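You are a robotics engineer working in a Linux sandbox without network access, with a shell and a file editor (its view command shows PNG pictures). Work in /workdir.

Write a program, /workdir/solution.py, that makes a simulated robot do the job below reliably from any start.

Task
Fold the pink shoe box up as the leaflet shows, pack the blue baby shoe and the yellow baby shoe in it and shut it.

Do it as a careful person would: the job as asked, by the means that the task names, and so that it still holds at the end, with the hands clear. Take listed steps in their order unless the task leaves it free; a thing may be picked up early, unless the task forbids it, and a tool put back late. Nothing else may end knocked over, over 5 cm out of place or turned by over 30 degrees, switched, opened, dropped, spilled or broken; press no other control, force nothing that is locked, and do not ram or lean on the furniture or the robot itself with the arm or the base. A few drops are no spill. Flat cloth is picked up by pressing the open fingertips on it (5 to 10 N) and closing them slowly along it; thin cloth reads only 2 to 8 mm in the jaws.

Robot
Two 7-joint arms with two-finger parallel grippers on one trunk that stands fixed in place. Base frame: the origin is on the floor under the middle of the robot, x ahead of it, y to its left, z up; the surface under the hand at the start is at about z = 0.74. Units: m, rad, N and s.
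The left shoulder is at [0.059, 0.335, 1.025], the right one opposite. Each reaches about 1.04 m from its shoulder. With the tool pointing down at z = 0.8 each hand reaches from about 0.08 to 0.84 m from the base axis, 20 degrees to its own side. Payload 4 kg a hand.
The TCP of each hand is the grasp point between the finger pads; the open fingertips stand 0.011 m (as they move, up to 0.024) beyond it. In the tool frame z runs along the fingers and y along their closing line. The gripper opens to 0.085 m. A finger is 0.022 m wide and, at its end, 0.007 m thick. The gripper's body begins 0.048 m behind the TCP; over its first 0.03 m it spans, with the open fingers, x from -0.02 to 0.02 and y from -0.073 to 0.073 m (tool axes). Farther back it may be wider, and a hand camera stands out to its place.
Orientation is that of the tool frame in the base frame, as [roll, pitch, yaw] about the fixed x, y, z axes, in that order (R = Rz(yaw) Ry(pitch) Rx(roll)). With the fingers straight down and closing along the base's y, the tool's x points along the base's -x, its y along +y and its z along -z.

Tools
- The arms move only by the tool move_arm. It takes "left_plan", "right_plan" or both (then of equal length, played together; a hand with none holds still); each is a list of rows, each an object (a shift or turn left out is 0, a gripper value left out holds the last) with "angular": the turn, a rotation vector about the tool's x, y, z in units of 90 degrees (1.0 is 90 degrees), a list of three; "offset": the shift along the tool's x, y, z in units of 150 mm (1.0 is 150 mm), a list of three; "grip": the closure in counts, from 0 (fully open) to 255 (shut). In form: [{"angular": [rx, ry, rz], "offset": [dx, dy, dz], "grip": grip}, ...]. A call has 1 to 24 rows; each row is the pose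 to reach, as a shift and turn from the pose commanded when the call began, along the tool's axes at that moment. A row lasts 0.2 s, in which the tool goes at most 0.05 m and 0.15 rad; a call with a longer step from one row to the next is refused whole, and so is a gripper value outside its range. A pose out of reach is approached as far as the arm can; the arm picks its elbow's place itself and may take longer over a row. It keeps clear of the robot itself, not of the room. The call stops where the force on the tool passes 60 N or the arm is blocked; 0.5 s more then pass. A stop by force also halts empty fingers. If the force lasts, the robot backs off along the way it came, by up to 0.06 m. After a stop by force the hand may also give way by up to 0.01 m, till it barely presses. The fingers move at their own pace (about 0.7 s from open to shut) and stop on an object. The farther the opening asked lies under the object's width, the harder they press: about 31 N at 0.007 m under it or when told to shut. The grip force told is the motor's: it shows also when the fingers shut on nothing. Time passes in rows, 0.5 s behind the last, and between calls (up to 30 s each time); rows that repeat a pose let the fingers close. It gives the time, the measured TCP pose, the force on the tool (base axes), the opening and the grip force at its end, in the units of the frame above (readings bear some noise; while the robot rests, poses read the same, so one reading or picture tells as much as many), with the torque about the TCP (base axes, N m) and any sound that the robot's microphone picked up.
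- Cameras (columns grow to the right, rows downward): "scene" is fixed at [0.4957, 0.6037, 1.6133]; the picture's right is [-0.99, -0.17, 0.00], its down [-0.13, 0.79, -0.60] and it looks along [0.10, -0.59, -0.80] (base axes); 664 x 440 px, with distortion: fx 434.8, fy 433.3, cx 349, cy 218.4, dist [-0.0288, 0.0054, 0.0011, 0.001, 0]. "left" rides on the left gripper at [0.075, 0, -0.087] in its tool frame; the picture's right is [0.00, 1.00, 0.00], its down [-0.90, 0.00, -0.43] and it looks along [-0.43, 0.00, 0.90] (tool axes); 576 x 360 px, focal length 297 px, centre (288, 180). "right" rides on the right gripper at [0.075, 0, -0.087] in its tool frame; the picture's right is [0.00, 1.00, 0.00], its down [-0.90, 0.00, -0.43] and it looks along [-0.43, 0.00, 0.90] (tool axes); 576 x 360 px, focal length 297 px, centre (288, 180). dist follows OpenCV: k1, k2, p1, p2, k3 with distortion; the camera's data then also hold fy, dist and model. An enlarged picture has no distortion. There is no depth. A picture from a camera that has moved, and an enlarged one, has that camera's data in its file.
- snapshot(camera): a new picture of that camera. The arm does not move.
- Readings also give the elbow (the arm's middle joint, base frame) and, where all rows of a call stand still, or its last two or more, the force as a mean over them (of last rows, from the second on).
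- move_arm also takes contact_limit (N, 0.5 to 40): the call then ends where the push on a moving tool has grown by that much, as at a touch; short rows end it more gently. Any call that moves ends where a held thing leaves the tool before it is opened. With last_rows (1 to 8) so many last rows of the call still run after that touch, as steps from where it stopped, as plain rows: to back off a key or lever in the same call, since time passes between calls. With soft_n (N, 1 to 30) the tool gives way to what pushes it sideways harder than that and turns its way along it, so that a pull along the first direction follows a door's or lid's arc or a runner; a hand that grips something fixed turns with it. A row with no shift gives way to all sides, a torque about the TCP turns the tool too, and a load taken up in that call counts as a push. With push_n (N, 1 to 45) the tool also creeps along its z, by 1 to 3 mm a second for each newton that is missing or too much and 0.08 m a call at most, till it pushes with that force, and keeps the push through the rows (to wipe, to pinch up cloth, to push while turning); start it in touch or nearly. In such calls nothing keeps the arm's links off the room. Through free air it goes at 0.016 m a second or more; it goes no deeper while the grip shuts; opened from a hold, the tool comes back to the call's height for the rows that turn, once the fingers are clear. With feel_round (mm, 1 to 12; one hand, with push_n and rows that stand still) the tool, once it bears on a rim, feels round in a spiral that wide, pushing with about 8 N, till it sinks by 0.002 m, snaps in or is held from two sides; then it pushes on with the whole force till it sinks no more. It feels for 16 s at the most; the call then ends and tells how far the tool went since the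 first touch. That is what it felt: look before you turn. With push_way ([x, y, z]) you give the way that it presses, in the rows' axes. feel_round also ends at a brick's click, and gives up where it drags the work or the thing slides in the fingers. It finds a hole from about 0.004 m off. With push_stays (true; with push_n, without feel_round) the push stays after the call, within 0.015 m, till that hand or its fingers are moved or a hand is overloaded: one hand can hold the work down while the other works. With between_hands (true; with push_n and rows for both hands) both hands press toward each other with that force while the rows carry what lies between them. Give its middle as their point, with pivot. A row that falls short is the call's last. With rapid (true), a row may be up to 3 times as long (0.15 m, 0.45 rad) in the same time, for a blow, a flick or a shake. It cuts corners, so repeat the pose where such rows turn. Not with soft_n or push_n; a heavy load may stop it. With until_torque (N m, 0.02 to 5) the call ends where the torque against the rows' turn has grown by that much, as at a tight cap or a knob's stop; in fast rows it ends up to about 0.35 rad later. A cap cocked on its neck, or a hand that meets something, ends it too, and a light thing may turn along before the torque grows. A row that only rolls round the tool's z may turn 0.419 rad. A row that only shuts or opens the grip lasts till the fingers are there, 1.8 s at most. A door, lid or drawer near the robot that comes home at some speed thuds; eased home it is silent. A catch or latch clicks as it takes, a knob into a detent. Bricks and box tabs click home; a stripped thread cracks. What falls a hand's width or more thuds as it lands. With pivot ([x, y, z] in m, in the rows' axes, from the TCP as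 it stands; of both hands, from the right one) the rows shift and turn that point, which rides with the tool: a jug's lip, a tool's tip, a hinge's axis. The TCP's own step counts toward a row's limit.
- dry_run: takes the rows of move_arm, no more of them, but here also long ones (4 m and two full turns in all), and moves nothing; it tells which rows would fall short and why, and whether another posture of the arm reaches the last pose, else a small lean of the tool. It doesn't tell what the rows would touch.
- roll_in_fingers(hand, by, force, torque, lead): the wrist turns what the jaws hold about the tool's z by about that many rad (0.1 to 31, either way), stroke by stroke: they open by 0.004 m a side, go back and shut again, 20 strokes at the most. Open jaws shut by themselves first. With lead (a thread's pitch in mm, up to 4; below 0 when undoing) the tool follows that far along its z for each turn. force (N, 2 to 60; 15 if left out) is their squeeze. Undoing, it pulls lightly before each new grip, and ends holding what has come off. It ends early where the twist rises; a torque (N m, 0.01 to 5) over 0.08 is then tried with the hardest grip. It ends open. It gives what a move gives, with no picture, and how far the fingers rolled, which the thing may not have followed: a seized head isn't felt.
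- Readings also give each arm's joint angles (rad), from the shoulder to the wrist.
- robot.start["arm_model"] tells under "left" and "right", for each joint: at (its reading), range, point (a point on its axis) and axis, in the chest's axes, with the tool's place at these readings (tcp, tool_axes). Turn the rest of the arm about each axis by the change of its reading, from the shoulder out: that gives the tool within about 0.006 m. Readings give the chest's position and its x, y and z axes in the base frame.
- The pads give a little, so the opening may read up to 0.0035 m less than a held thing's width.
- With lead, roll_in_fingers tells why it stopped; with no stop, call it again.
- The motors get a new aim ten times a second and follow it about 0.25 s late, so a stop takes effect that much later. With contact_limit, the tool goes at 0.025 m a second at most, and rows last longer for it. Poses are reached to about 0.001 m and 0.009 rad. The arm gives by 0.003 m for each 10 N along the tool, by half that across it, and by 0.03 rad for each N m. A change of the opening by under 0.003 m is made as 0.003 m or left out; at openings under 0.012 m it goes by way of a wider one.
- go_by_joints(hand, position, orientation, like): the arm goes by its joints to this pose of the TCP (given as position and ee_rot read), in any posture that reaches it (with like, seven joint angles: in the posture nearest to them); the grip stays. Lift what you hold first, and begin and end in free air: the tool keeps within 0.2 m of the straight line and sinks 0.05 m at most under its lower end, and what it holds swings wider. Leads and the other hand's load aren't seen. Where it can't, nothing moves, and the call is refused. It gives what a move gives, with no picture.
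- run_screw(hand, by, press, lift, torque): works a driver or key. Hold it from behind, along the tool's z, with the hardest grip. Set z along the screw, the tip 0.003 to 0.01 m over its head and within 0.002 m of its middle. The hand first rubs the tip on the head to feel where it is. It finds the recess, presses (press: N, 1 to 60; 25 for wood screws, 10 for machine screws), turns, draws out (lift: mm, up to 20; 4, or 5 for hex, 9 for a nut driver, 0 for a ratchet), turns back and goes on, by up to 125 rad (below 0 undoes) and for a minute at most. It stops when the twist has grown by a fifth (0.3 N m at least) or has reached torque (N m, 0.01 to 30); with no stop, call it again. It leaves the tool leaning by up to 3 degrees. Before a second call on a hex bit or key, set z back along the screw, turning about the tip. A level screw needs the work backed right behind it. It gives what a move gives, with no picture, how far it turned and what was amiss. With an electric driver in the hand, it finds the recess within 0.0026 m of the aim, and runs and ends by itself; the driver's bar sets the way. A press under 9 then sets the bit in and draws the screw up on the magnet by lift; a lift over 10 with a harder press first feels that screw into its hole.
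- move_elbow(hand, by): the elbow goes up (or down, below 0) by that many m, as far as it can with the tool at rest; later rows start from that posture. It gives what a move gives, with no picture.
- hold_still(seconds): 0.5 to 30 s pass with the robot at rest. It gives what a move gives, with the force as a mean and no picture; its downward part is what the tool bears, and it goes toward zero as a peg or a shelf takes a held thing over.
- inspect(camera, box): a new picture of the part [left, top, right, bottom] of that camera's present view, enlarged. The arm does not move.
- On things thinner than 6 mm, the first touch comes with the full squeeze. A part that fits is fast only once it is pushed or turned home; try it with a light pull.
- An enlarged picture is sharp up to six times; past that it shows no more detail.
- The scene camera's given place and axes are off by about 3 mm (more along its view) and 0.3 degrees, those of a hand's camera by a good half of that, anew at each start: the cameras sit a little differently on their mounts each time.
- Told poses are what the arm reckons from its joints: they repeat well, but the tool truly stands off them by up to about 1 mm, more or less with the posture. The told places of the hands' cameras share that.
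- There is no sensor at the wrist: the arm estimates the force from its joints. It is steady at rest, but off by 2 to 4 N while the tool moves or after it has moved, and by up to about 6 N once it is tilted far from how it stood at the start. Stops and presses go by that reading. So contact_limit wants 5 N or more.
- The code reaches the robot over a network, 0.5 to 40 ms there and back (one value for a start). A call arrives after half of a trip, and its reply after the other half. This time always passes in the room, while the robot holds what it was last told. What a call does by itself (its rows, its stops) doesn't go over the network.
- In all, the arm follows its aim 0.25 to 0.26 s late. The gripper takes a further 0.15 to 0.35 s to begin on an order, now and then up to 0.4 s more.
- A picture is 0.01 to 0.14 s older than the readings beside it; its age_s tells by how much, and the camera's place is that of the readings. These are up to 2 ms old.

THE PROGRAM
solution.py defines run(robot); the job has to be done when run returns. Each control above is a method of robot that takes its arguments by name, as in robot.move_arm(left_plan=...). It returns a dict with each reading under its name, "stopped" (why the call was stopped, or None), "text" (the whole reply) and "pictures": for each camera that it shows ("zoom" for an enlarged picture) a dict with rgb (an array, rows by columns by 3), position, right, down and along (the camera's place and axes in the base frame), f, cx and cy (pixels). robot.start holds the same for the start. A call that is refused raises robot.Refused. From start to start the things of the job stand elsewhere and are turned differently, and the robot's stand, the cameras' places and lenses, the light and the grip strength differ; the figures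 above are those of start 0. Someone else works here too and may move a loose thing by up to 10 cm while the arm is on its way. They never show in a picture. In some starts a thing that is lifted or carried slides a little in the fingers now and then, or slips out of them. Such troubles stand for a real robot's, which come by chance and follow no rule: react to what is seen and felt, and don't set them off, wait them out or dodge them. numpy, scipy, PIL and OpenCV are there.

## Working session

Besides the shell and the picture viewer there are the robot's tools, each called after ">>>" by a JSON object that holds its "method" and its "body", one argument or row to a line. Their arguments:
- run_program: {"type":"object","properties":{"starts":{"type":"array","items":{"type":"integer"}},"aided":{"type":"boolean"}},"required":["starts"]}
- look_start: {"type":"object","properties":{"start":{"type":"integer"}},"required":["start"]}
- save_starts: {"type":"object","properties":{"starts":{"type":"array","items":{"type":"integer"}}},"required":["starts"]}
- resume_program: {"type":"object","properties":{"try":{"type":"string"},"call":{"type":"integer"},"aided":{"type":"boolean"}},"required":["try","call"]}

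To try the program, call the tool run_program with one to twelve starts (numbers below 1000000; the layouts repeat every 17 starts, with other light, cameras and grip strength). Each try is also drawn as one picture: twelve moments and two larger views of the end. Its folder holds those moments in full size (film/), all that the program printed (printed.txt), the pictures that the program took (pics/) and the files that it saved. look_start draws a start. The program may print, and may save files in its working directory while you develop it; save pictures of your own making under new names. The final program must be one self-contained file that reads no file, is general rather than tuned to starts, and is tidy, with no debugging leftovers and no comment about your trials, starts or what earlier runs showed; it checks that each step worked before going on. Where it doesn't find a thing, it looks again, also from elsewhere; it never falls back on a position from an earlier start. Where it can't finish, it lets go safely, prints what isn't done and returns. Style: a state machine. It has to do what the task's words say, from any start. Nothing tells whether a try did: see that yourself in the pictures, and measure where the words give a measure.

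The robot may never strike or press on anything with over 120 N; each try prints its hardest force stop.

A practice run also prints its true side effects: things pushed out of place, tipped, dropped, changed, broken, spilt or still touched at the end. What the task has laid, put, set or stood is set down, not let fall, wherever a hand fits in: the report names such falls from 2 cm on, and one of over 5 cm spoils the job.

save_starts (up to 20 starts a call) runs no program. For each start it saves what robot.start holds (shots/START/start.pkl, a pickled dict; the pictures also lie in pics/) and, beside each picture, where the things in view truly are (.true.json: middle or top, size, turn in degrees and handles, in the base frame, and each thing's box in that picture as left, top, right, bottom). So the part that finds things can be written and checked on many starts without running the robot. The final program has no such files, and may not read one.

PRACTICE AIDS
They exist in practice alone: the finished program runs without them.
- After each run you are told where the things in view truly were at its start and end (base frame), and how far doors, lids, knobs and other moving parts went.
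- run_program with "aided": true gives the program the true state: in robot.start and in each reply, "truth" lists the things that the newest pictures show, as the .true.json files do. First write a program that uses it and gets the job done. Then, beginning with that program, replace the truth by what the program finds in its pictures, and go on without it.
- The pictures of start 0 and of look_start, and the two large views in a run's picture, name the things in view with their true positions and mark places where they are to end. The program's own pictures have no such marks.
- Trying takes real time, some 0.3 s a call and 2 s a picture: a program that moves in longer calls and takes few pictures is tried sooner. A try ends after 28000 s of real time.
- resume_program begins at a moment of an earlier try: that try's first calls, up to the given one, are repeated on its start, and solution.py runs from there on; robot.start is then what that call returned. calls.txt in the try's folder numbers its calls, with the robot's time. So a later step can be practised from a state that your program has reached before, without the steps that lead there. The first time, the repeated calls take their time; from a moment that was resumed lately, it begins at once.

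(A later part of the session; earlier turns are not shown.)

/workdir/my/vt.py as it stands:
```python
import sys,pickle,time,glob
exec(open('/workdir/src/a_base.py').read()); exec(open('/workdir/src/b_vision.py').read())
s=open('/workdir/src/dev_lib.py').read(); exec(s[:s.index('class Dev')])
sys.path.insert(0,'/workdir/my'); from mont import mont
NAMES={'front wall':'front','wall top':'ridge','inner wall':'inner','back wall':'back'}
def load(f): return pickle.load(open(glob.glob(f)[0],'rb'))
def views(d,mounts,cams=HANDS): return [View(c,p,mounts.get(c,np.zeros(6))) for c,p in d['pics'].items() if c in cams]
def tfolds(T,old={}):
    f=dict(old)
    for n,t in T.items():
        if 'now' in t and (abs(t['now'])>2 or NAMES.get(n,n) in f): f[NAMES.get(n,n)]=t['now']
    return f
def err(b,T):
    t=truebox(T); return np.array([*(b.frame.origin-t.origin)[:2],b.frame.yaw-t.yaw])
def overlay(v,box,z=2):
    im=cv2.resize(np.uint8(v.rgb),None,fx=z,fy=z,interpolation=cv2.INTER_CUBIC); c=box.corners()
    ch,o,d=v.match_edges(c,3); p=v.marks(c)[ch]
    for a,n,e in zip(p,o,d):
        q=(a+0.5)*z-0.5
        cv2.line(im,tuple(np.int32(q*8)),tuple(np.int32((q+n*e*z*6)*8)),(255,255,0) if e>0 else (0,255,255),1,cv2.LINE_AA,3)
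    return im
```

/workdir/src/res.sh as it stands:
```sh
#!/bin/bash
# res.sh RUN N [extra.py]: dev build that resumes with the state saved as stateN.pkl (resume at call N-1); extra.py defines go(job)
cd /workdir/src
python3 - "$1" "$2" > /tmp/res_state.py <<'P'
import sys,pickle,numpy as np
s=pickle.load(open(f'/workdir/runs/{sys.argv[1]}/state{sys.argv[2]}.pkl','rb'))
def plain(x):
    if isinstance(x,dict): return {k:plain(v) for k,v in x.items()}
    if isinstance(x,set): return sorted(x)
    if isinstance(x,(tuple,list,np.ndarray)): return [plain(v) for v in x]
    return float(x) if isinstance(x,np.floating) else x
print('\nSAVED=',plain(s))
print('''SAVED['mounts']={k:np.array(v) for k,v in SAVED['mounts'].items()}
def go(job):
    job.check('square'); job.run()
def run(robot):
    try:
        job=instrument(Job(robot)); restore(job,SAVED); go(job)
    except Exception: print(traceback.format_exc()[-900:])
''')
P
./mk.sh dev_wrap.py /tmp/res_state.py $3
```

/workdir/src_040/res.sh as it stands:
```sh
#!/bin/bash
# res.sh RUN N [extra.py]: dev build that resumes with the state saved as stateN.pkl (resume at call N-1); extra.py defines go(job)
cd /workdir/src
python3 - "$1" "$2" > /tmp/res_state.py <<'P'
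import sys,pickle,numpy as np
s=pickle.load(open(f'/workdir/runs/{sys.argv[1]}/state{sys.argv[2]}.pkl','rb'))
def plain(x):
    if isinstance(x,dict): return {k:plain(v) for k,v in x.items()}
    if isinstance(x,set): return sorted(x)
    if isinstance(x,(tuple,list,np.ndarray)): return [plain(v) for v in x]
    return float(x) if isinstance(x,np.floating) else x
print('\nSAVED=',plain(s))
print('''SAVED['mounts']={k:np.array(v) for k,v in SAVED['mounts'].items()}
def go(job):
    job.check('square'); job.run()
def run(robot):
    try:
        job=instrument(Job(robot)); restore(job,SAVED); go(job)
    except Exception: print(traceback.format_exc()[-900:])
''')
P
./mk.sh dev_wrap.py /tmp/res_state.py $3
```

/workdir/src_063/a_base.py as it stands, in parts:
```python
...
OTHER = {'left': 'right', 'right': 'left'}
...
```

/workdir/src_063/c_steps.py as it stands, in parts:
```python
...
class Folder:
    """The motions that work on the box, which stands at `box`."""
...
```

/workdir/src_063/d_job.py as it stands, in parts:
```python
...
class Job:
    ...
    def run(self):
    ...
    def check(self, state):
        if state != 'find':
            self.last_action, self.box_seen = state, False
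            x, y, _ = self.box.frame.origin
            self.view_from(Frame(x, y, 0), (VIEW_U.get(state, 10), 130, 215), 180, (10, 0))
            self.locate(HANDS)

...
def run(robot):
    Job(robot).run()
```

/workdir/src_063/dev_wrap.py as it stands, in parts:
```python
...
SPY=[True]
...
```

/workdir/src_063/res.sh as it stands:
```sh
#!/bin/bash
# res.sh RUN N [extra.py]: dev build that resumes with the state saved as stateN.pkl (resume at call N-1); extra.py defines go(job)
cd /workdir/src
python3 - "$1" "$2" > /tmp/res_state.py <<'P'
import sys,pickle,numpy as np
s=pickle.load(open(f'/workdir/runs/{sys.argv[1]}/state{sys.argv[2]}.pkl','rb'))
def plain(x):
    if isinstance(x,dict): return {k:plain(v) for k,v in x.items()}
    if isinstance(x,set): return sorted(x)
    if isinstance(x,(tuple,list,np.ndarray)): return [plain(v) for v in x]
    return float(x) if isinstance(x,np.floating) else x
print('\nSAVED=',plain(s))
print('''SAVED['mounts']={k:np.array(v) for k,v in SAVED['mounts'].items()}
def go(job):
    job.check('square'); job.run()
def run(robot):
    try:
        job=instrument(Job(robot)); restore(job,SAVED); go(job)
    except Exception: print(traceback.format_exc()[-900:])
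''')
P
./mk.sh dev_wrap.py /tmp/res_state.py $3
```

View /workdir/runs/063_start70/film.png

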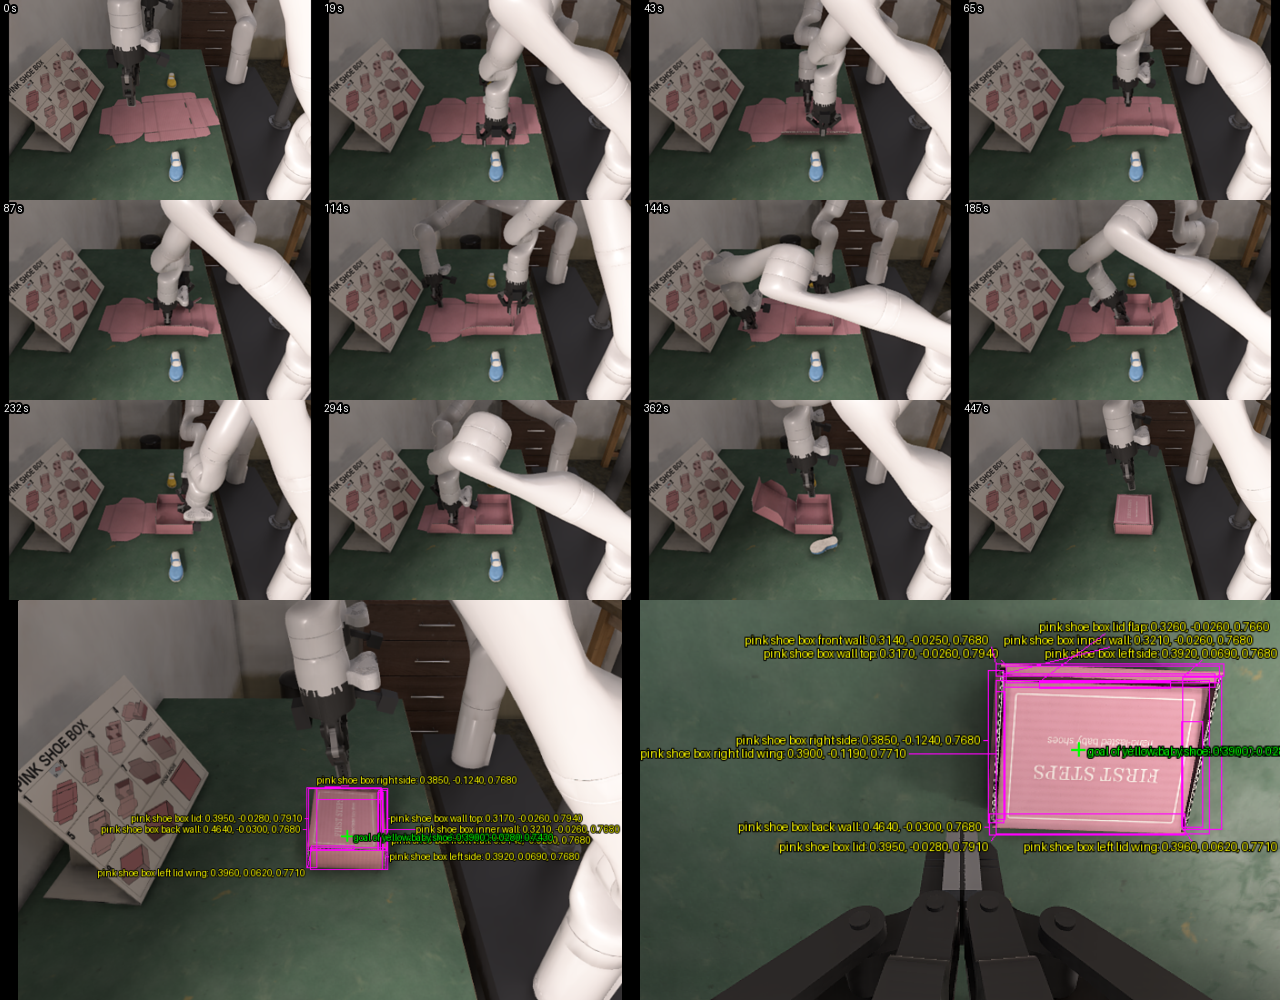

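```bash
cd /workdir; awk '/STATE find/{f=1} f{print} /STATE clear/{n++; if(n==2) exit}' runs/063_start64/log.txt | cut -c1-200; echo; awk '/STATE back/{f=1} f{print} /STATE blue/{n++; if(n==1) exit}' runs/063_start70/log.txt | cut -c1-200
```

```text
STATE find v 1 n 7 t 19.2 seen True ok False [ 522.5 -116.4] 29.7  b[108 253 -32] y[-175 -202   11] mis [0.0, 0.0] agr 78327
8 25.2 l q [491.  156.9 865.  177.2   0.    0.   76. ] give [-0.1  0.3  0.1] w 76.5 F [ 1.7 -1.1  0.3] j [-11  44 -56  96  41  62 126]
9 26.1 l q [491.  156.9 860.  177.2   0.    0.   76. ] give [ 0.1  0.1 -0.1] w 76.5 F [3.  0.  0.7] j [-11  44 -55  96  41  61 126]
LOOK 2 n 10 misfit before [0.0]
11 27.3 l q [490.3 156.2 806.  178.    0.    0.   76. ] give [ 0.2  0.5 -0.4] w 76.5 F [ 0.  -1.   0.9] j [ -9  49 -51 100  46  55 121]
12 30.1 l q [490.3 156.2 751.  178.    0.    0.   76. ] give [ 0.4 -0.3 -0.2] w 76.5 F [ 0.9 -0.7  0.7] j [ -6  53 -46 102  51  48 118]
13 31.8 l q [490.3 156.2 749.  178.    0.    0.    0. ] give [ 0.   0.3 -0.1] w 0.0 F [ 1.2 -0.6  0.7] j [ -7  53 -47 101  50  49 118]
14 33.3 r q [ 470.3 -190.2 1039.9  179.7   15.3    0.1    0. ] give [0. 0. 0.] w 0.0 F [-1.9  0.1 -0.4] j [ -5  34 -40  65  14 100 148]
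15 36.2 l q [490.3 156.5 865.  177.8  -0.   -0.    0. ] give [0.3 0.3 0.4] w 0.0 F [ 0.9 -1.  -0.2] j [-11  43 -56  95  39  63 126]
16 37.8 l q [532.5  13.6 955.  180.   10.    0.    0. ] give [-0.4  0.4 -0.4] w 0.0 F [1.3 0.3 0.4] j [ 14  54 -52  48  32  98 129]
16 37.8 r q [ 532.5 -246.4  955.   180.    10.     0.     0. ] give [ 0.1 -0.4 -0.2] w 0.0 F [-1.  -0.1  0.6] j [-11  39 -39  72  19  86 154]
LOOK 3 n 18 misfit before [0.0, 0.0]
STATE clear v 3 n 18 t 37.8 seen True ok False [ 523.3 -115.3] 29.6  y[-176 -203   10] b[193 223 -30] mis [0.0, 0.0] agr 147111
19 40.2 l q [581.1 173.5 865.  179.6   0.    0.   76. ] give [ 0.8 -0.6  0.3] w 75.5 F [2.1 0.3 0.9] j [ -9  52 -53  78  41  70 134]
20 41.1 l q [581.1 173.5 860.  179.6   0.    0.   76. ] give [ 0.1 -0.3  0.1] w 75.5 F [ 0.9 -0.8  1.1] j [ -9  52 -52  79  42  70 134]
LOOK 4 n 21 misfit before [0.0]
22 43.0 l q [581.5 175.5 806.  179.6   0.    0.   76. ] give [ 0.4  0.1 -0. ] w 75.5 F [ 2.6 -0.7  0.2] j [ -9  56 -50  82  45  63 132]
23 45.8 l q [581.5 175.5 751.  179.6   0.    0.   76. ] give [ 0.5  0.  -0. ] w 75.5 F [-0.1 -1.3  0.1] j [ -8  60 -47  84  48  58 129]
24 48.0 l q [581.5 175.5 749.  179.6   0.    0.    0. ] give [0.2 0.8 0.3] w 41.6 F [ 1.2 -0.7 -0.5] j [ -8  59 -47  84  48  58 130]
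25 49.7 l q [530.  200.  799.  180.    0.    0.   31.6] give [0.2 0.2 0.3] w 41.6 F [ 1.3 -0.9  0.1] j [-14  51 -51  94  45  58 128]
26 52.3 l q [530.  200.  748.  180.    0.    0.   31.6] give [ 0.3 -0.3  2.2] w 41.6 F [0.6 0.7 7.3] j [-12  55 -47  96  49  52 125]
27 54.2 l q [530.  200.  810.  180.    0.    0.   50.6] give [ 0.   0.5 -0.1] w 51.2 F [ 0.5 -0.7  1.9] j [-14  50 -51  94  44  58 128]
28 55.1 l q [530.  200.  865.  180.    0.    0.   50.6] give [-0.1  0.   0.3] w 51.2 F [ 2.   1.  -0.8] j [-16  45 -55  91  40  65 131]
28 55.1 r q [ 532.5 -246.4  955.   180.    10.     0.     0. ] give [ 0.2  0.1 -0.2] w 0.0 F [-0.2 -0.4  0.2] j [-11  39 -39  72  19  86 154]
29 56.8 l q [533.3  14.7 955.  180.   10.    0.    0. ] give [-0.   0.  -0.1] w 0.0 F [ 0.4 -1.   1.6] j [ 14  54 -52  48  32  97 130]
29 56.8 r q [ 533.3 -245.3  955.   180.    10.     0.     0. ] give [-0.2  0.3 -0.1] w 0.0 F [-0.1 -0.3  0.5] j [-11  40 -39  71  19  86 154]
LOOK 5 n 31 misfit before [0.0, 0.0]
STATE clear v 5 n 31 t 56.8 seen True ok False [ 523.2 -115.3] 29.5  y[-175 -202   10] b[160 267 -32] mis [0.0, 0.0] agr 146996

STATE back v 23 n 181 t 343.9 seen True ok True [389.9 -27.7] -0.8 back=38 lid=-0 b[ -8 254  89] y[   9 -273  -86] mis [0.0, 0.0] agr 93989
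182 347.2 l q [385.4 226.7 935.  268.7   0.    0.   76. ] give [ 0.3  0.4 -0.2] w 76.0 F [-1.   0.4  0.4] j [-10  14 -34 112   9  56  64]
183 348.4 l q [385.4 226.7 860.  268.7   0.    0.   76. ] give [-0.3  0.1 -0.2] w 76.0 F [ 0.1  0.9 -0.1] j [ -6  22 -30 120  16  42  57]
LOOK 24 n 184 misfit before [0.0]
185 349.5 l q [386.3 226.5 806.  269.5   0.    0.   76. ] give [-0.1  0.  -0.4] w 76.0 F [-0.3  0.3  1.1] j [ -1  29 -25 123  22  32  51]
186 352.3 l q [386.3 226.5 751.  269.5   0.    0.   76. ] give [-0.1  0.1 -0.4] w 76.0 F [-1.8  1.1  3. ] j [  4  36 -17 126  28  22  46]
187 354.0 l q [386.3 226.5 749.  269.5   0.    0.    0. ] give [ 0.6  0.2 -0.2] w 42.4 F [-1.2  0.  -1.4] j [  3  35 -19 125  28  23  46]
  TEXT 188 ['stopped in row 11 (left hand): the held thing left the tool; the commanded pose is now the']
188 356.5 l q [392.   45.9 815.  193.8   0.2  -0.3  32.4] give [0. 0. 0.] w 32.9 F [0.9 1.2 0.2] j [ 12  41 -45 104  37  51  92]
189 358.0 r q [ 399.5 -157.   955.4  180.     9.9    0.1    0. ] give [-0.  -0.1  0. ] w 0.0 F [0.2 0.  1. ] j [-19  40 -74  93  31  82 121]
190 360.1 l q [392.1  45.8 865.  193.8   0.2  -0.3  42.9] give [-0.1 -0.1  0.4] w 42.8 F [-0.6  2.   1.8] j [  9  37 -49 100  33  58  96]
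191 361.2 l q [392.1  45.8 935.  193.8   0.2  -0.3  42.9] give [-0.  -0.1  0.3] w 42.8 F [-0.4 -0.9  1. ] j [  7  32 -53  94  27  68 100]
191 361.2 r q [ 399.5 -157.   955.4  180.     9.9    0.1    0. ] give [-0.  0.  0.] w 0.0 F [0.3 0.7 1.3] j [-19  40 -74  93  31  82 121]
192 362.3 l q [399.9 102.3 955.  180.   10.    0.    0. ] give [ 0.  -0.3  0.3] w 0.0 F [0.7 0.2 1.9] j [ -9  41 -69  88  30  82 118]
192 362.3 r q [ 399.9 -157.7  955.   180.    10.     0.     0. ] give [-0.2 -0.2  0.5] w 0.0 F [ 0.2 -0.4 -0.2] j [-19  40 -74  93  31  82 121]
LOOK 25 n 194 misfit before [0.0, 0.0]
STATE blue shoe v 25 n 194 t 362.3 seen True ok False [390.1 -28.1] -0.7  y[   8 -273  -86] b[-37 171  21] mis [0.0, 0.0] agr 93880
```

```bash
cd /workdir/src; cat > x5.py <<'P'
def go(job):
    SPY[0]=False
    arms=job.arms; mv=arms.move; sl=Folder.shut_lid; first=[True]
    def shut(self,hand,*a,**k):
        if not first[0]: return sl(self,hand,*a,**k)
        first[0]=False; helper=OTHER[hand]
        def move(paths,**kw):
            if helper in paths and len(paths[helper])==9: return
            if helper in paths and len(paths)==2 and len(paths[helper])==3: paths={hand:paths[hand]}
            if helper in paths and len(paths)==1 and kw.get('step')==10: paths={helper:paths[helper][1:]}
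            return mv(paths,**kw)
        arms.move=move
        try: sl(self,hand,*a,**k)
        finally: arms.move=mv
    Folder.shut_lid=shut
    job.check('square'); job.run()
P
./res.sh 063_start70 220 x5.py
```

```text
(no output)
```

>>> {"method": "resume_program", "body": {
  "try": "063_start70",
  "call": 219,
  "aided": true
}}

```text
start 70: the program ran to its end; ended at 674 s after 161 calls; force stops 0; side effects: none; picture: runs/064_start70/film.png
truly, at the start (base frame, m): pink shoe box middle [0.393, -0.05, 0.741], turned -82.0 degrees; blue baby shoe middle [0.386, 0.227, 0.755], turned 92.0 degrees; pink shoe box inside top [0.395, -0.049, 0.743], turned -82.0 degrees; yellow baby shoe middle [0.396, -0.303, 0.755], turned 90.0 degrees; pink shoe box right back ear middle [0.51, -0.157, 0.741], turned to 0.0 degrees (shut 90.0, open 0.0); pink shoe box left back ear middle [0.474, 0.087, 0.741], turned to 0.0 degrees (shut 90.0, open 0.0); pink shoe box right side middle [0.411, -0.171, 0.741], turned to 0.0 degrees (shut 90.0, open 0.0); pink shoe box left lid wing middle [0.574, 0.09, 0.741], turned to 0.0 degrees (shut 90.0, open 0.0); pink shoe box right lid wing middle [0.607, -0.132, 0.741], turned to 0.0 degrees (shut 90.0, open 0.0); pink shoe box left side middle [0.375, 0.072, 0.741], turned to 0.0 degrees (shut 90.0, open 0.0); pink shoe box right front ear middle [0.312, -0.186, 0.741], turned to -0.0 degrees (shut 90.0, open 0.0); pink shoe box back wall middle [0.493, -0.035, 0.741], turned to -0.0 degrees (shut 90.0, open 0.0); pink shoe box lid middle [0.587, -0.021, 0.741], turned to 0.0 degrees (shut 90.0, open 0.0); duster middle [0.514, 0.455, 0.759], its own corners [[0.583, 0.5, 0.741], [0.562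, 0.426, 0.758], [0.424, 0.404, 0.741], [0.427, 0.487, 0.751]], 24% lying open; pink shoe box lid flap middle [0.677, -0.008, 0.741], turned to 0.0 degrees (shut 90.0, open 0.0); pink shoe box left front ear middle [0.276, 0.058, 0.741], turned to -0.0 degrees (shut 90.0, open 0.0)
truly, at the end (base frame, m): pink shoe box middle [0.255, -0.016, 0.741], turned -96.0 degrees; blue baby shoe middle [0.246, 0.024, 0.757], turned -3.0 degrees; pink shoe box inside top [0.257, -0.016, 0.743], turned -96.0 degrees; yellow baby shoe middle [0.239, -0.054, 0.758], turned 170.0 degrees; pink shoe box lid flap middle [0.306, -0.021, 0.931], turned to 26.6 degrees (shut 90.0, open 0.0); pink shoe box right lid wing middle [0.312, -0.113, 0.846], turned to 95.0 degrees (shut 90.0, open 0.0); pink shoe box left lid wing middle [0.331, 0.067, 0.846], turned to 95.6 degrees (shut 90.0, open 0.0); pink shoe box lid middle [0.341, -0.025, 0.849], turned to 55.5 degrees (shut 90.0, open 0.0); pink shoe box left side middle [0.265, 0.079, 0.768], turned to 91.4 degrees (shut 90.0, open 0.0); pink shoe box right side middle [0.246, -0.112, 0.768], turned to 91.4 degrees (shut 90.0, open 0.0); pink shoe box right back ear middle [0.32, -0.09, 0.767], turned to 88.4 degrees (shut 90.0, open 0.0); pink shoe box left back ear middle [0.333, 0.043, 0.767], turned to 88.4 degrees (shut 90.0, open 0.0); pink shoe box wall top middle [0.185, -0.009, 0.795], turned to 90.4 degrees (shut 90.0, open 0.0); pink shoe box inner wall middle [0.188, -0.009, 0.768], turned to 88.8 degrees (shut 90.0, open 0.0); pink shoe box front wall middle [0.181, -0.009, 0.768], turned to 89.5 degrees (shut 90.0, open 0.0); pink shoe box back wall middle [0.345, -0.025, 0.762], turned to 51.6 degrees (shut 90.0,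 open 0.0)
truly, parts that move: pink shoe box right back ear turns from 90 (shut) to 0 (open) degrees: 0 at the start, -32.2 to 147.3 on the way, 88.4 at the end; pink shoe box left back ear turns from 90 (shut) to 0 (open) degrees: 0 at the start, -27.9 to 147.8 on the way, 88.4 at the end; pink shoe box right side turns from 90 (shut) to 0 (open) degrees: 0 at the start, 0 to 147.9 on the way, 91.4 at the end; pink shoe box left lid wing turns from 90 (shut) to 0 (open) degrees: 0 at the start, 0 to 163.6 on the way, 95.6 at the end; pink shoe box right lid wing turns from 90 (shut) to 0 (open) degrees: 0 at the start, 0 to 162.4 on the way, 95 at the end; pink shoe box left side turns from 90 (shut) to 0 (open) degrees: 0 at the start, 0 to 146.9 on the way, 91.4 at the end; pink shoe box right front ear turns from 90 (shut) to 0 (open) degrees: -0 at the start, -32.2 to 145 on the way, 89.6 at the end; pink shoe box back wall turns from 90 (shut) to 0 (open) degrees: -0 at the start, -0.2 to 90.5 on the way, 51.6 at the end
lid: the box has been moved
lid: the box has been moved
lid: the box has been moved
square: a pose is out of reach
square: a pose is out of reach
square: a pose is out of reach
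square: a pose is out of reach
square: a pose is out of reach
square: a pose is out of reach
square: a pose is out of reach
Not done: square, calibrate, left side, right side, left ears, right ears, front, left wing, right wing, flap, back, blue shoe, yellow shoe, lid
```

View /workdir/runs/064_start70/film.png

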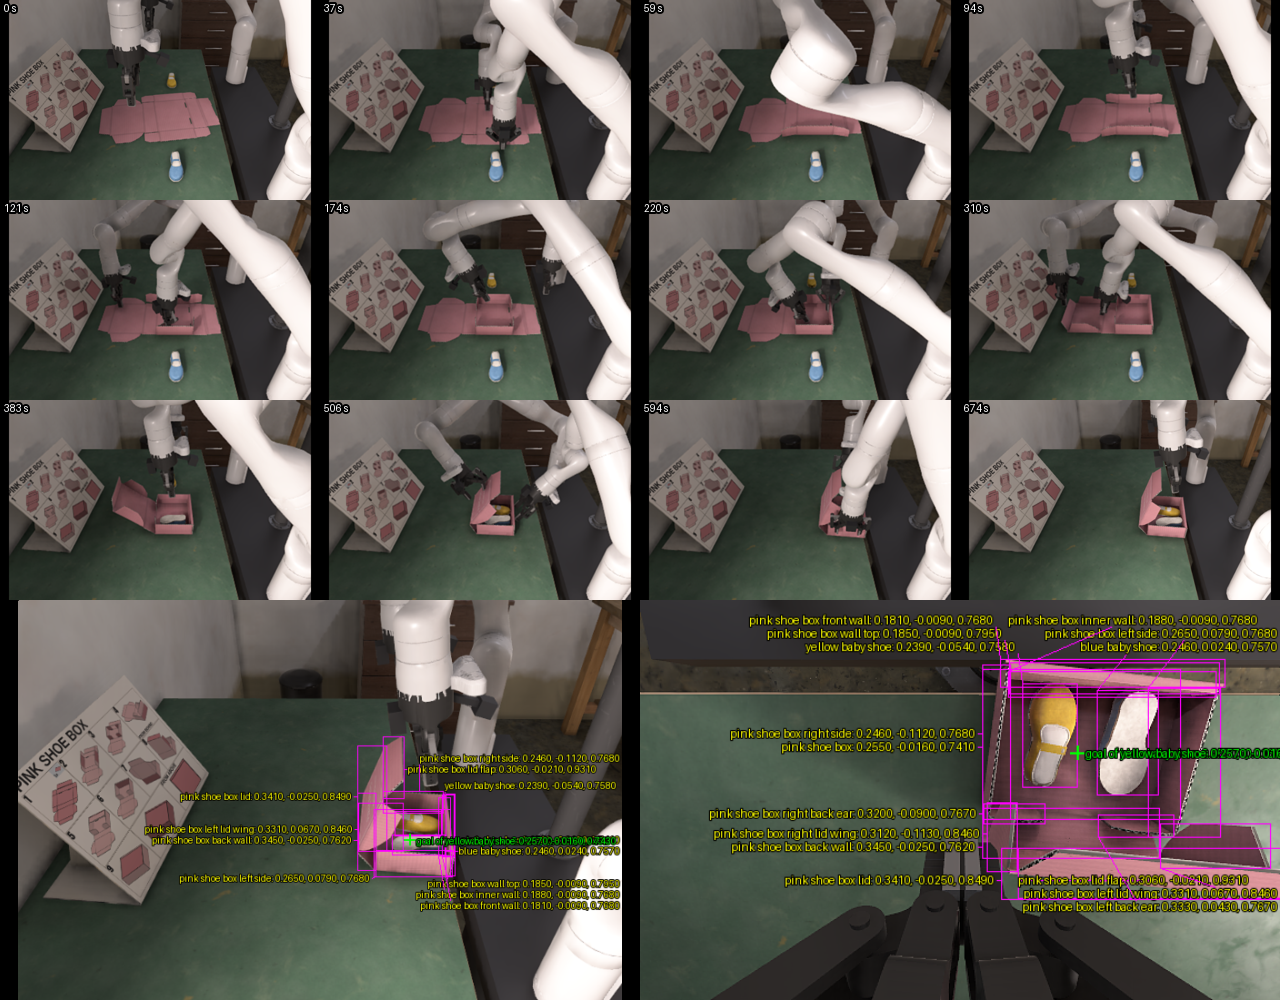

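```bash
cd /workdir; grep -E "STATE|LOOK|TEXT" runs/064_start70/log.txt | cut -c1-230 | head -50; awk '/STATE square/{f=1} f{print} /STATE lid/{exit}' runs/064_start70/log.txt | cut -c1-150
```

```text
LOOK 1 n 4 misfit before [0.0, 0.0]
STATE square v 1 n 4 t 402.0 seen True ok False [389.9 -27.9] -0.7 LS=90 LFE=90 LBE=85 RS=90 RFE=90 RBE=86 front=90 ridge=87 inner=87 LW=96 RW=94 flap=48 back=38 lid=-0 b[ 2 43 -9] y[  1 -37   2] mis [0.0, 0.0] agr 76375
LOOK 2 n 10 misfit before [0.0, 0.0, 0.0]
STATE find v 2 n 10 t 407.1 seen True ok False [389.9 -27.6] -0.8 RW=92 b[ 2 35  6] y[  3 -38   5] mis [0.0, 0.0] agr 49040
LOOK 3 n 13 misfit before [0.01, 0.0]
LOOK 4 n 31 misfit before [0.253, 0.248]
STATE lid v 4 n 31 t 448.6 seen True ok False [382.2 -26.9] -2.4 LBE=82 RBE=74 front=94 LW=92 flap=74 back=15 lid=92 b[ 5 42 -8] y[  6 -38  -4] mis [0.028, 0.027] agr 55747
LOOK 5 n 34 misfit before [0.215, 0.341]
LOOK 6 n 39 misfit before [0.03, 0.029]
STATE lid v 6 n 39 t 461.2 seen True ok False [383.2 -26.8] -2.2 back=22 lid=86 flap=67 LBE=78 RBE=38 RW=97 b[ 5 42 -8] y[  5 -38   2] mis [0.016, 0.01] agr 57129
LOOK 7 n 42 misfit before [0.203, 0.301]
LOOK 8 n 47 misfit before [0.018, 0.013]
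STATE lid v 8 n 47 t 473.5 seen True ok False [382.8 -26.8] -2.2 back=28 lid=80 flap=77 RBE=40 RW=99 b[ 5 42 -8] y[  5 -37   2] mis [0.007, 0.007] agr 57901
LOOK 9 n 50 misfit before [0.188, 0.237]
LOOK 10 n 55 misfit before [0.007, 0.006]
STATE lid v 10 n 55 t 486.1 seen True ok False [383.  -26.9] -2.3 back=33 lid=76 flap=82 LW=93 b[ 5 42 -8] y[  5 -38   3] mis [0.004, 0.003] agr 58823
LOOK 11 n 58 misfit before [0.173, 0.192]
  TEXT 63 ['stopped in row 4 (right hand): the held thing left the tool; the commanded pose is now the']
LOOK 12 n 78 misfit before [1.13, 1.166]
STATE lid v 12 n 78 t 535.0 seen True ok False [247.5 -14.4] -5.9 back=39 lid=68 flap=42 LBE=75 RBE=41 LS=92 RS=92 LW=100 RW=98 b[138  44  -4] y[ 18 -53   6] mis [0.0, 0.0] agr 49617
LOOK 13 n 81 misfit before [0.0, 0.0]
  TEXT 82 ['right hand out of reach, approached as far as the arm can: row 5 (row 5: joint 4 at its en']
LOOK 14 n 90 misfit before [0.008, 0.009]
STATE square v 14 n 90 t 567.6 seen True ok False [253.5 -15.4] -6.2 back=51 lid=56 flap=27 LFE=87 RFE=88 front=91 ridge=87 inner=87 LW=96 RW=94 b[-11  42  -5] y[ -9 -38  -7] mis [0.0, 0.0] agr 56542
LOOK 15 n 93 misfit before [0.0, 0.0]
  TEXT 94 ['right hand out of reach, approached as far as the arm can: row 5 (row 5: joint 4 at its en']
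LOOK 16 n 102 misfit before [0.0, 0.0]
STATE square v 16 n 102 t 586.2 seen True ok False [253.6 -15.2] -6.3 back=54 lid=53 RBE=37 ridge=88 b[-12  42  -4] y[ -9 -38  -5] mis [0.001, 0.0] agr 56272
LOOK 17 n 105 misfit before [0.0, 0.0]
  TEXT 106 ['right hand out of reach, approached as far as the arm can: row 5 (row 5: joint 4 at its en']
LOOK 18 n 114 misfit before [0.001, 0.0]
STATE square v 18 n 114 t 603.8 seen True ok False [254.1 -15.5] -6.3 RBE=33 ridge=90 inner=90 b[-12  42  -4] y[-10 -38  -6] mis [0.001, 0.0] agr 56234
LOOK 19 n 117 misfit before [0.0, 0.0]
  TEXT 118 ['right hand out of reach, approached as far as the arm can: row 5 (row 5: joint 4 at its en']
LOOK 20 n 126 misfit before [0.001, 0.0]
STATE square v 20 n 126 t 621.6 seen True ok False [254.3 -15.4] -6.3 RBE=30 b[-12  43  -4] y[-10 -38  -6] mis [0.001, 0.0] agr 56068
LOOK 21 n 129 misfit before [0.0, 0.0]
  TEXT 130 ['right hand out of reach, approached as far as the arm can: row 5 (row 5: joint 4 at its en']
LOOK 22 n 138 misfit before [0.001, 0.0]
STATE square v 22 n 138 t 639.3 seen True ok False [254.  -15.3] -6.3  b[-12  42  -4] y[-11 -38  -1] mis [0.001, 0.0] agr 56107
LOOK 23 n 141 misfit before [0.0, 0.0]
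  TEXT 142 ['right hand out of reach, approached as far as the arm can: row 5 (row 5: joint 4 at its en']
LOOK 24 n 150 misfit before [0.001, 0.0]
STATE square v 24 n 150 t 657.1 seen True ok False [254.5 -15.5] -6.3  b[-12  43  -4] y[-10 -38  -6] mis [0.002, 0.0] agr 56055
LOOK 25 n 153 misfit before [0.0, 0.0]
  TEXT 154 ['right hand out of reach, approached as far as the arm can: row 5 (row 5: joint 4 at its en']
LOOK 26 n 162 misfit before [0.002, 0.0]
STATE square v 26 n 162 t 674.4 seen True ok False [254.2 -15.3] -6.3 lid=50 b[-12  42  -4] y[-10 -38  -6] mis [0.002, 0.0] agr 55728
STATE square v 1 n 4 t 402.0 seen True ok False [389.9 -27.9] -0.7 LS=90 LFE=90 LBE=85 RS=90 RFE=90 RBE=86 front=90 ridge=87 inner=87 LW=96 RW=94 flap
5 404.0 l q [ 410.  320. 1040.  180.   15.    0.    0.] give [ 0.   0.  -0.2] w 0.0 F [-1.2 -1.   2.3] j [-41  36 -76  82  27 101 146]
5 404.0 r q [ 410. -320. 1040.  180.   15.    0.    0.] give [0.5 0.6 1.1] w 0.0 F [-0.5 -0.6  1. ] j [-41  37 -78  82  28 102 144]
LOOK 2 n 10 misfit before [0.0, 0.0, 0.0]
STATE find v 2 n 10 t 407.1 seen True ok False [389.9 -27.6] -0.8 RW=92 b[ 2 35  6] y[  3 -38   5] mis [0.0, 0.0] agr 49040
11 410.8 l q [291.6 -26.2 925.  179.2 -35.    0.5  76. ] give [-0.  -0.4 -0.8] w 76.8 F [-2.6  2.1 -0.1] j [ 58  24 -32 116  59  59  54]
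11 410.8 r q [658.7 -24.3 925.  179.2  -5.    0.1  84. ] give [ 0.3 -0.2 -0.6] w 84.7 F [-0.7 -1.  -0.6] j [ 15  59 -44  42  40  85 136]
LOOK 3 n 13 misfit before [0.01, 0.0]
14 412.9 l q [291.6 -26.2 773.9 179.2 -35.    0.5  76. ] give [ 0.7 -0.4  0.4] w 76.8 F [-2.2  0.7  0.4] j [ 66  44 -23 123  83  51  23]
14 412.9 r q [658.7 -24.3 829.6 179.2  -5.    0.1  84. ] give [ 0.  -0.3  0. ] w 84.7 F [-1.8 -0.8 -0.2] j [ 14  63 -42  52  42  73 132]
15 413.9 l q [305.6 -26.4 773.9 179.2 -35.    0.5  76. ] give [ 0.4 -0.3 -0.3] w 76.8 F [-1.1  1.9  0.1] j [ 64  44 -22 123  84  50  24]
15 413.9 r q [646.9 -24.2 826.5 179.2   0.    0.   84. ] give [-0.2 -0.2  0.1] w 84.7 F [-0.3 -0.4 -0.3] j [ 14  65 -43  47  39  78 135]
16 417.0 r q [536.5 -22.6 903.6 179.2  14.   -0.2  84. ] give [ 0.  -0.5  0.1] w 84.7 F [ 0.2 -0.3  0. ] j [ 12  58 -47  52  29  92 132]
17 419.9 r q [435.7 -21.2 861.7 179.2  34.   -0.5  84. ] give [ 0.3 -0.5  0.3] w 85.0 F [ 2.1 -0.1  1.7] j [ 10  65 -51  58  20  96 128]
18 424.0 r q [459.  -66.6 836.2  89.2  34.   -0.5  84. ] give [ 0.4 -0.7  0.3] w 84.7 F [1.9 0.3 0.2] j [ 13  61 -28  59   5  92  55]
19 425.1 r q [430.1 -66.2 805.5  89.2  34.   -0.5  84. ] give [-0.1 -0.3 -0.3] w 84.7 F [ 1.9 -0.3  1.1] j [ 12  61 -28  68   5  85  54]
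20 427.0 l q [274.6 -26.  872.3 179.2 -15.    0.2  76. ] give [-0.2 -0.4  0.2] w 76.8 F [-2.   0.5  1.5] j [ 36  31 -47 113  49  53  69]
21 428.1 r q [426.  -66.1 797.7  89.2  22.   -0.3  84. ] give [0.1 0.1 0.2] w 85.0 F [ 0.4 -0.8  1.9] j [ 14  52 -27  82   9  68  50]
22 430.1 l q [264.6 -25.9 807.3 179.2 -15.    0.2  76. ] give [-0.2 -0.1 -0. ] w 76.8 F [-1.3  1.3  0.9] j [ 43  37 -40 118  59  45  57]
23 431.2 r q [423.8 -66.1 790.7  89.2  12.   -0.2  84. ] give [ 0.1 -0.3  1.4] w 85.0 F [ 1.2 -1.2  3.7] j [ 16  46 -25  93  12  55  46]
24 432.1 r q [423.  -66.1 784.9  89.2   4.   -0.1  84. ] give [-0.5 -0.4  6. ] w 85.0 F [-2.3 -2.6 12.2] j [ 19  42 -22 100  16  45  41]
26 442.7 r q [431.  -66.2 824.9  89.2   4.   -0.1  84. ] give [ 0.4 -0.1  0.3] w 84.7 F [-1.5  0.2 -0.4] j [ 19  39 -23  98  15  50  42]
27 444.4 l q [264.6 -25.9 985.  179.2 -15.    0.2  76. ] give [-0.4  0.1  0.8] w 76.8 F [-1.4 -1.2  0.4] j [ 30  21 -55 102  35  67  84]
27 444.4 r q [431.  -66.2 985.   89.2   4.   -0.1  84. ] give [-0.  -0.4  0.5] w 84.7 F [-0.7 -0.6  0. ] j [ 17  27 -27  84  10  75  45]
28 446.4 l q [399.9 102.4 985.  180.   10.    0.    0. ] give [ 0.5  0.2 -0.3] w 0.0 F [ 0.5 -0.9  2.2] j [ -5  34 -58  85  21  83 127]
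28 446.4 r q [ 399.9 -157.6  985.   180.    10.     0.     0. ] give [-0.5 -0.1  0.3] w 0.0 F [ 0.5 -0.1  0.4] j [-21  50 -91  89  40  95 110]
LOOK 4 n 31 misfit before [0.253, 0.248]
STATE lid v 4 n 31 t 448.6 seen True ok False [382.2 -26.9] -2.4 LBE=82 RBE=74 front=94 LW=92 flap=74 back=15 lid=92 b[ 5 42 -8] y[  6 -38  -4] mis [0
```

```bash
cd /workdir; awk '/STATE lid v 10/{f=1} f{print} /STATE lid v 12/{exit}' runs/064_start70/log.txt | cut -c1-150; ls my; cat my/jt.py; cat my/show.py
```

```text
STATE lid v 10 n 55 t 486.1 seen True ok False [383.  -26.9] -2.3 back=33 lid=76 flap=82 LW=93 b[ 5 42 -8] y[  5 -38   3] mis [0.004, 0.003] agr 58823
56 490.7 l q [284.8 -22.9 985.  177.7 -35.    1.4  76. ] give [ 0.6 -0.3  0.7] w 76.4 F [0.  0.6 0.4] j [ 53  17 -37 112  52  64  65]
56 490.7 r q [566.5 -27.3 985.  177.7  -5.    0.2  84. ] give [ 0.2  0.2 -0.5] w 84.4 F [-1.   0.2 -0.4] j [ 12  45 -46  61  35  83 126]
LOOK 11 n 58 misfit before [0.173, 0.192]
59 495.2 l q [284.8 -22.9 773.9 177.7 -35.    1.4  76. ] give [-0.1  0.3 -0.1] w 76.4 F [0.2 1.5 1.4] j [ 65  44 -25 125  85  52  21]
59 495.2 r q [566.5 -27.3 899.1 177.7  -5.    0.2  84. ] give [-0.2 -0.4 -0.4] w 84.4 F [-0.2  0.2 -0.3] j [ 12  49 -44  70  37  71 122]
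60 496.1 l q [298.7 -23.5 773.9 177.7 -35.    1.4  76. ] give [0.3 0.2 0.7] w 76.4 F [-0.2  1.2 -0.1] j [ 64  44 -24 125  87  50  22]
60 496.1 r q [554.7 -26.8 896.  177.7   0.    0.   84. ] give [0.5 0.3 0.2] w 84.4 F [-0.5 -0.2  0. ] j [ 11  51 -45  67  34  75 124]
61 497.7 r q [529.6 -25.8 903.6 177.7  14.   -0.6  84. ] give [ 0.2 -0.6 -0.3] w 84.4 F [ 0.5 -0.5 -0.9] j [ 12  57 -47  55  28  90 130]
62 501.2 r q [428.9 -21.7 861.7 177.7  34.   -1.4  84. ] give [ 7.5 -0.4  9.8] w 85.0 F [10.8 -2.3 17.4] j [ 10  64 -50  58  18  95 128]
  TEXT 63 ['stopped in row 4 (right hand): the held thing left the tool; the commanded pose is now the']
64 506.4 r q [451.1 -67.7 836.2  87.7  34.   -1.4  84. ] give [ 2.4 -0.4  3.2] w 84.4 F [ 4.5 -1.3  8.5] j [ 13  59 -25  61   3  91  55]
65 507.6 r q [422.2 -66.5 805.5  87.7  34.   -1.4  84. ] give [15.4  0.2 27.2] w 80.4 F [24.4 -3.4 49.7] j [ 12  59 -26  65   2  89  55]
66 509.6 l q [267.8 -22.2 872.3 177.7 -15.    0.6  76. ] give [ 1.5  0.3 -0. ] w 76.0 F [-0.4  1.4  1.8] j [ 35  31 -49 114  50  53  69]
67 513.0 l q [324.8 -24.5 825.3 177.7 -15.    0.6  76. ] give [ 0.8 -0.   0.6] w 76.0 F [-3.9 -1.1  2.6] j [ 33  38 -43 113  58  47  70]
68 514.7 r q [418.  -66.3 797.7  87.7  22.   -0.9  84. ] give [3.3 0.8 6.5] w 84.0 F [ 7.7 -1.6 13. ] j [ 14  51 -24  83   6  68  51]
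68 514.7 l q [320.4 -24.4 801.4 177.7 -15.    0.6  76. ] give [ 1.  -0.1  6.8] w 76.0 F [-3.5  4.2 15.5] j [ 36  39 -40 115  63  45  64]
69 516.6 l q [257.8 -21.8 807.3 177.7 -15.    0.6  76. ] give [3.7 0.3 2.9] w 76.0 F [ 4.6 -0.2  7.4] j [ 42  37 -41 119  60  46  57]
70 517.7 r q [415.9 -66.3 790.7  87.7  12.   -0.5  84. ] give [-0.7 -0.1 -0.4] w 84.4 F [ 1.1 -0.9 -0.6] j [ 18  45 -22  95  10  53  46]
71 518.6 r q [415.1 -66.2 784.9  87.7   4.   -0.2  84. ] give [-0.3 -0.6 -0.4] w 84.4 F [ 0.2 -2.   0.5] j [ 22  41 -18 102  14  42  40]
73 529.2 r q [423.1 -66.5 824.9  87.7   4.   -0.2  84. ] give [-0.1 -0.1 -0. ] w 84.4 F [-0.7 -1.2 -1.3] j [ 21  37 -20  99  12  49  42]
74 530.8 l q [257.8 -21.8 985.  177.7 -15.    0.6  76. ] give [ 1.   0.9 -0.8] w 76.0 F [1.  0.8 1.2] j [ 28  20 -57 104  35  67  84]
74 530.8 r q [423.1 -66.5 985.   87.7   4.   -0.2  84. ] give [-0.7 -0.7 -0.3] w 84.4 F [ 0.3 -1.1 -0.3] j [ 18  26 -23  85   7  74  45]
75 532.8 l q [393.  103.1 985.  180.   10.    0.    0. ] give [ 1.   0.9 -0.1] w 0.0 F [-1.5 -0.9  0.9] j [ -6  34 -61  86  22  83 125]
75 532.8 r q [ 393.  -156.9  985.   180.    10.     0.     0. ] give [-0.5 -0.9 -0.6] w 0.0 F [-0.6 -0.8 -0.4] j [-21  50 -93  91  41  94 108]
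LOOK 12 n 78 misfit before [1.13, 1.166]
STATE lid v 12 n 78 t 535.0 seen True ok False [247.5 -14.4] -5.9 back=39 lid=68 flap=42 LBE=75 RBE=41 LS=92 RS=92 LW=100 RW=98 b[138  44  -4] y[ 18 -
blank.png
e1.py
e2.py
e3.py
e4.py
e5.py
e6.py
e7.py
e8.py
e9.py
ed.py
fk.py
geo.py
hand.png
ik.py
jt.py
leaf.png
lg.sh
lib.py
mk.sh
mont.py
rect.py
replica.py
room.py
rr.py
rr2.py
scenes0.png
scenes1.png
scenes2.png
show.py
sole.py
steps.py
steps_033.py
summ.py
t.png
tile.py
u.png
vt.py
vt1.py
vt2.py
vt3.py
vt4.py
vt5.py
vt6.py
vt7.py
"""offline Job with saved pictures"""
import sys,pickle,time,glob,re
for f in ('a_base','b_vision','c_steps','d_job','dev_wrap'): exec(open(f'/workdir/src/{f}.py').read())
START=pickle.load(open('/workdir/shots/0/start.pkl','rb'))
class Fake:
    start=START; Refused=KeyError
    def snapshot(s,camera): return dict(pictures={camera:s.pics[camera]})
def states(run):
    out=[]
    for l in open(f'/workdir/runs/{run}/log.txt'):
        m=re.match(r'STATE (.*) v (\d+) n (\d+)',l)
        if m: out.append((m[1],int(m[2]),int(m[3])))
    return out
def replay(run,i):
    S=states(run); st,v,n=S[i]; r=Fake(); job=Job(r)
    restore(job,pickle.load(open(f'/workdir/runs/{run}/state{S[i-1][2]}.pkl','rb')))
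    d=pickle.load(open(f'/workdir/runs/{run}/v{v:02d}.pkl','rb')); r.pics=d['pics']; job.mounts=d['state']['mounts']
    job.last_action=st; return job,r,st
def line(job): 
    b=job.box; return f"seen {job.box_seen} {b.frame.origin[:2]} {b.frame.yaw:.1f} "+' '.join(f'{short(n)}={a:.0f}' for n,a in b.folds.items())
"""show.py COLS file.pkl[:cams] ... : pictures with the believed box outline"""
exec(open('/workdir/my/vt.py').read())
def outline(v,box):
    im=np.uint8(v.rgb).copy(); d=np.uint8(v.draw(box.corners())>0.5)
    cs,_=cv2.findContours(d,cv2.RETR_LIST,cv2.CHAIN_APPROX_NONE); cv2.drawContours(im,cs,-1,(0,0,255),1); return im
def sbox(s): return Box(Frame(*s['frame']),s['folds'])
if __name__=='__main__':
    ims=[]
    for f in sys.argv[2:]:
        f,_,c=f.partition(':'); d=load(f); s=d['state']
        for v in views(d,s['mounts'],[k for k in d['pics'] if not c or k[0] in c]):
            im=outline(v,sbox(s)); cv2.putText(im,f.split('/')[-1][:-4]+' '+v.camera,(5,15),0,0.5,(255,255,0),1); ims.append(im)
    mont(ims,int(sys.argv[1]),'/workdir/my/t.png')
```

```bash
cd /workdir; cat my/ed.py; for s in 63 64 65 66 67 68 69 70 71; do awk '/STATE yellow/{f=1} f{print}' runs/063_start$s/log.txt | grep -E " q " | awk '{for(i=1;i<=NF;i++) if($i=="give") {s=""; for(j=i+1;j<=NF;j++){s=s" "$j; if($j ~ /\]/) break}; printf "%s%s ", $3, s}} END{print ""}' | sed 's/  */ /g; s/\[ /[/g; s/ \]/]/g' | cut -d']' -f7-21; done
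```

```text
A='/workdir/src/a_base.py'; B='/workdir/src/b_vision.py'; C='/workdir/src/c_steps.py'; D='/workdir/src/d_job.py'
def sub(f,a,b,n=1):
    s=open(f).read(); assert s.count(a)>=1,(f,a); open(f,'w').write(s.replace(a,b) if n==0 else s.replace(a,b,n))
def between(f,a,b,new):
    s=open(f).read(); i=s.index(a); j=s.index(b,i); open(f,'w').write(s[:i]+new+s[j:])
 l [0.4 0.1 0.1] l [0.5 0.2 0.5] l [0.2 0.2 0.9] l [0.3 0.2 0.1] r [-1.1 -0.1 0.1] r [-1.9 0.3 0.2] l [2.2 0.4 0.9] r [-2. -0.3 -0.6] r [-0.1 -0. -0.5] l [0.1 0.1 0.4] l [-0.2 0.2 3.1] l [0.7 0.4 0.5] l [-0.2 0.4 0.7] r [-0.1 -0.5 -0.1] l [-0. 0.6 0.7
 r [0.3 -0.1 0.5] r [0.8 0. 0.3] r [0.5 -0.1 0.8] r [0.1 -0.3 0.5] l [0.1 -0.1 -0.2] l [-1.6 -0.1 -0.2] r [1.7 -0.2 1.7] l [-2. -0.5 -0.8] l [-0.2 -0.2 0.4] r [-0.5 -0.2 -0.3] r [-0.2 -0.1 2.7] r [-0.1 0.2 0.5] l [-0.4 0.3 -0.2] r [-0.1 -0.7 -0.] l [0.2 0.2 -0.9
 l [1.5 0.3 -0.2] l [0.6 0.2 0.] l [1.1 0.6 -0.1] l [0.4 0.5 -0.4] r [0. 0.1 -0.6] r [-1.8 0.8 -0.3] l [1.9 0. 1.1] r [-1.5 -0.1 -1.3] r [-0.1 -0. -0.6] l [0.2 0.6 -0.1] l [0.3 0.7 2.8] l [0.3 0.6 -0.2] l [0.5 0.2 0.1] r [-0.8 0. -1.] l [0.7 -0.1 0.2
 l [0.4 -0.1 -0.] l [0.2 0.2 0.4] l [0.7 0.1 0.5] l [-0.4 0.1 0.6] r [-0.2 0.1 0.1] r [-1.5 0.3 0.2] l [1.1 -0.3 1.8] r [-1.9 0. -1.3] r [-0.2 -0.1 0.3] l [-0.2 -0.5 0.1] l [-1. -0.4 2.8] l [0.6 -0.1 0.9] l [-0.4 0.2 0.6] r [-0.3 0.1 0.1] l [0.2 0.4 0.5
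 r [-0. 0.4 0.4] r [0.1 -0.2 0.3] r [-0.1 0.4 0.6] r [0.2 -0.1 0.3] l [-0.3 0.5 0.2] l [-1.5 -0.4 -0.3] r [2.1 0.4 2.] l [-1. 0.3 -1.8] l [0.2 0.1 0.2] r [-0.7 0.1 -0.5] r [0. 0.7 3.2] r [-0.3 0.1 0.2] l [-0.3 0.9 -0.6] r [-0.4 0.2 1.1] l [-0. 0.2 -0.
 l [0.4 0.4 -0.] l [1.1 0.5 0.3] l [0.2 0.1 0.2] l [0.4 0.5 0.4] r [0.2 0. -0.5] r [-1.9 0.1 -0.5] l [1.7 0.3 2.2] r [-2. -0.3 -1.8] r [0.3 -0.4 -0.5] l [-0.2 0.4 -0.2] l [-0.1 0.3 3.] l [0.2 0.7 0.2] l [-0.4 0.8 -0.7] r [-1.3 -0.3 -0.8] l [0.2 0.1 -1.1
 l [-0.6 0.1 -0.3] l [-0.1 -0.1 0.7] l [-0.1 -0.3 0.6] l [-0.8 0.2 0.3] r [-0.4 -0.6 -0.5] r [-1.9 -0.2 0.3] l [1.6 0.3 1.2] r [-1.8 -0.3 -1.2] r [0.1 -0.1 -0.3] l [-0.1 -0.5 0.3] l [-0.6 -0.5 3.] l [0.4 -0.3 0.3] l [-0. 0.5 0.1] r [0.1 -0.4 0.] l [-0. -0.2 -0.8
 r [0.3 0.1 1.1] r [0.7 0.2 1.1] r [0.7 -0.2 1.] r [0.1 -0.1 0.2] l [-0.4 -0.4 0.5] l [-1.6 -0.2 -0.2] r [1.6 0.2 1.9] l [-1.5 0.3 -1.2] l [-0.3 0.5 -0.3] r [-0.1 0.2 0.8] r [-1.1 -0. 3.1] r [-0.1 0.4 0.3] l [-0.6 0.3 0.2] r [-0.7 0.1 0.3] l [0.1 -0. 0.8
 l [0.6 -0.3 1.1] l [0.1 -0.1 0.2] l [0.8 0. 0.6] l [-0.1 -0. 0.9] r [-0.1 -0.6 -0.1] r [-1.9 -0. 0.2] l [2.2 -1.1 2.4] r [-1.6 -0.9 -1.1] r [-0.1 -0.3 0.1] l [0.4 -0.4 0.2] l [0. -1. 3.2] l [0.4 -0.2 0.1] l [0.2 -0.3 0.8] r [-0.1 -0.6 -0.5] l [0.4 -0.5 0.6
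```

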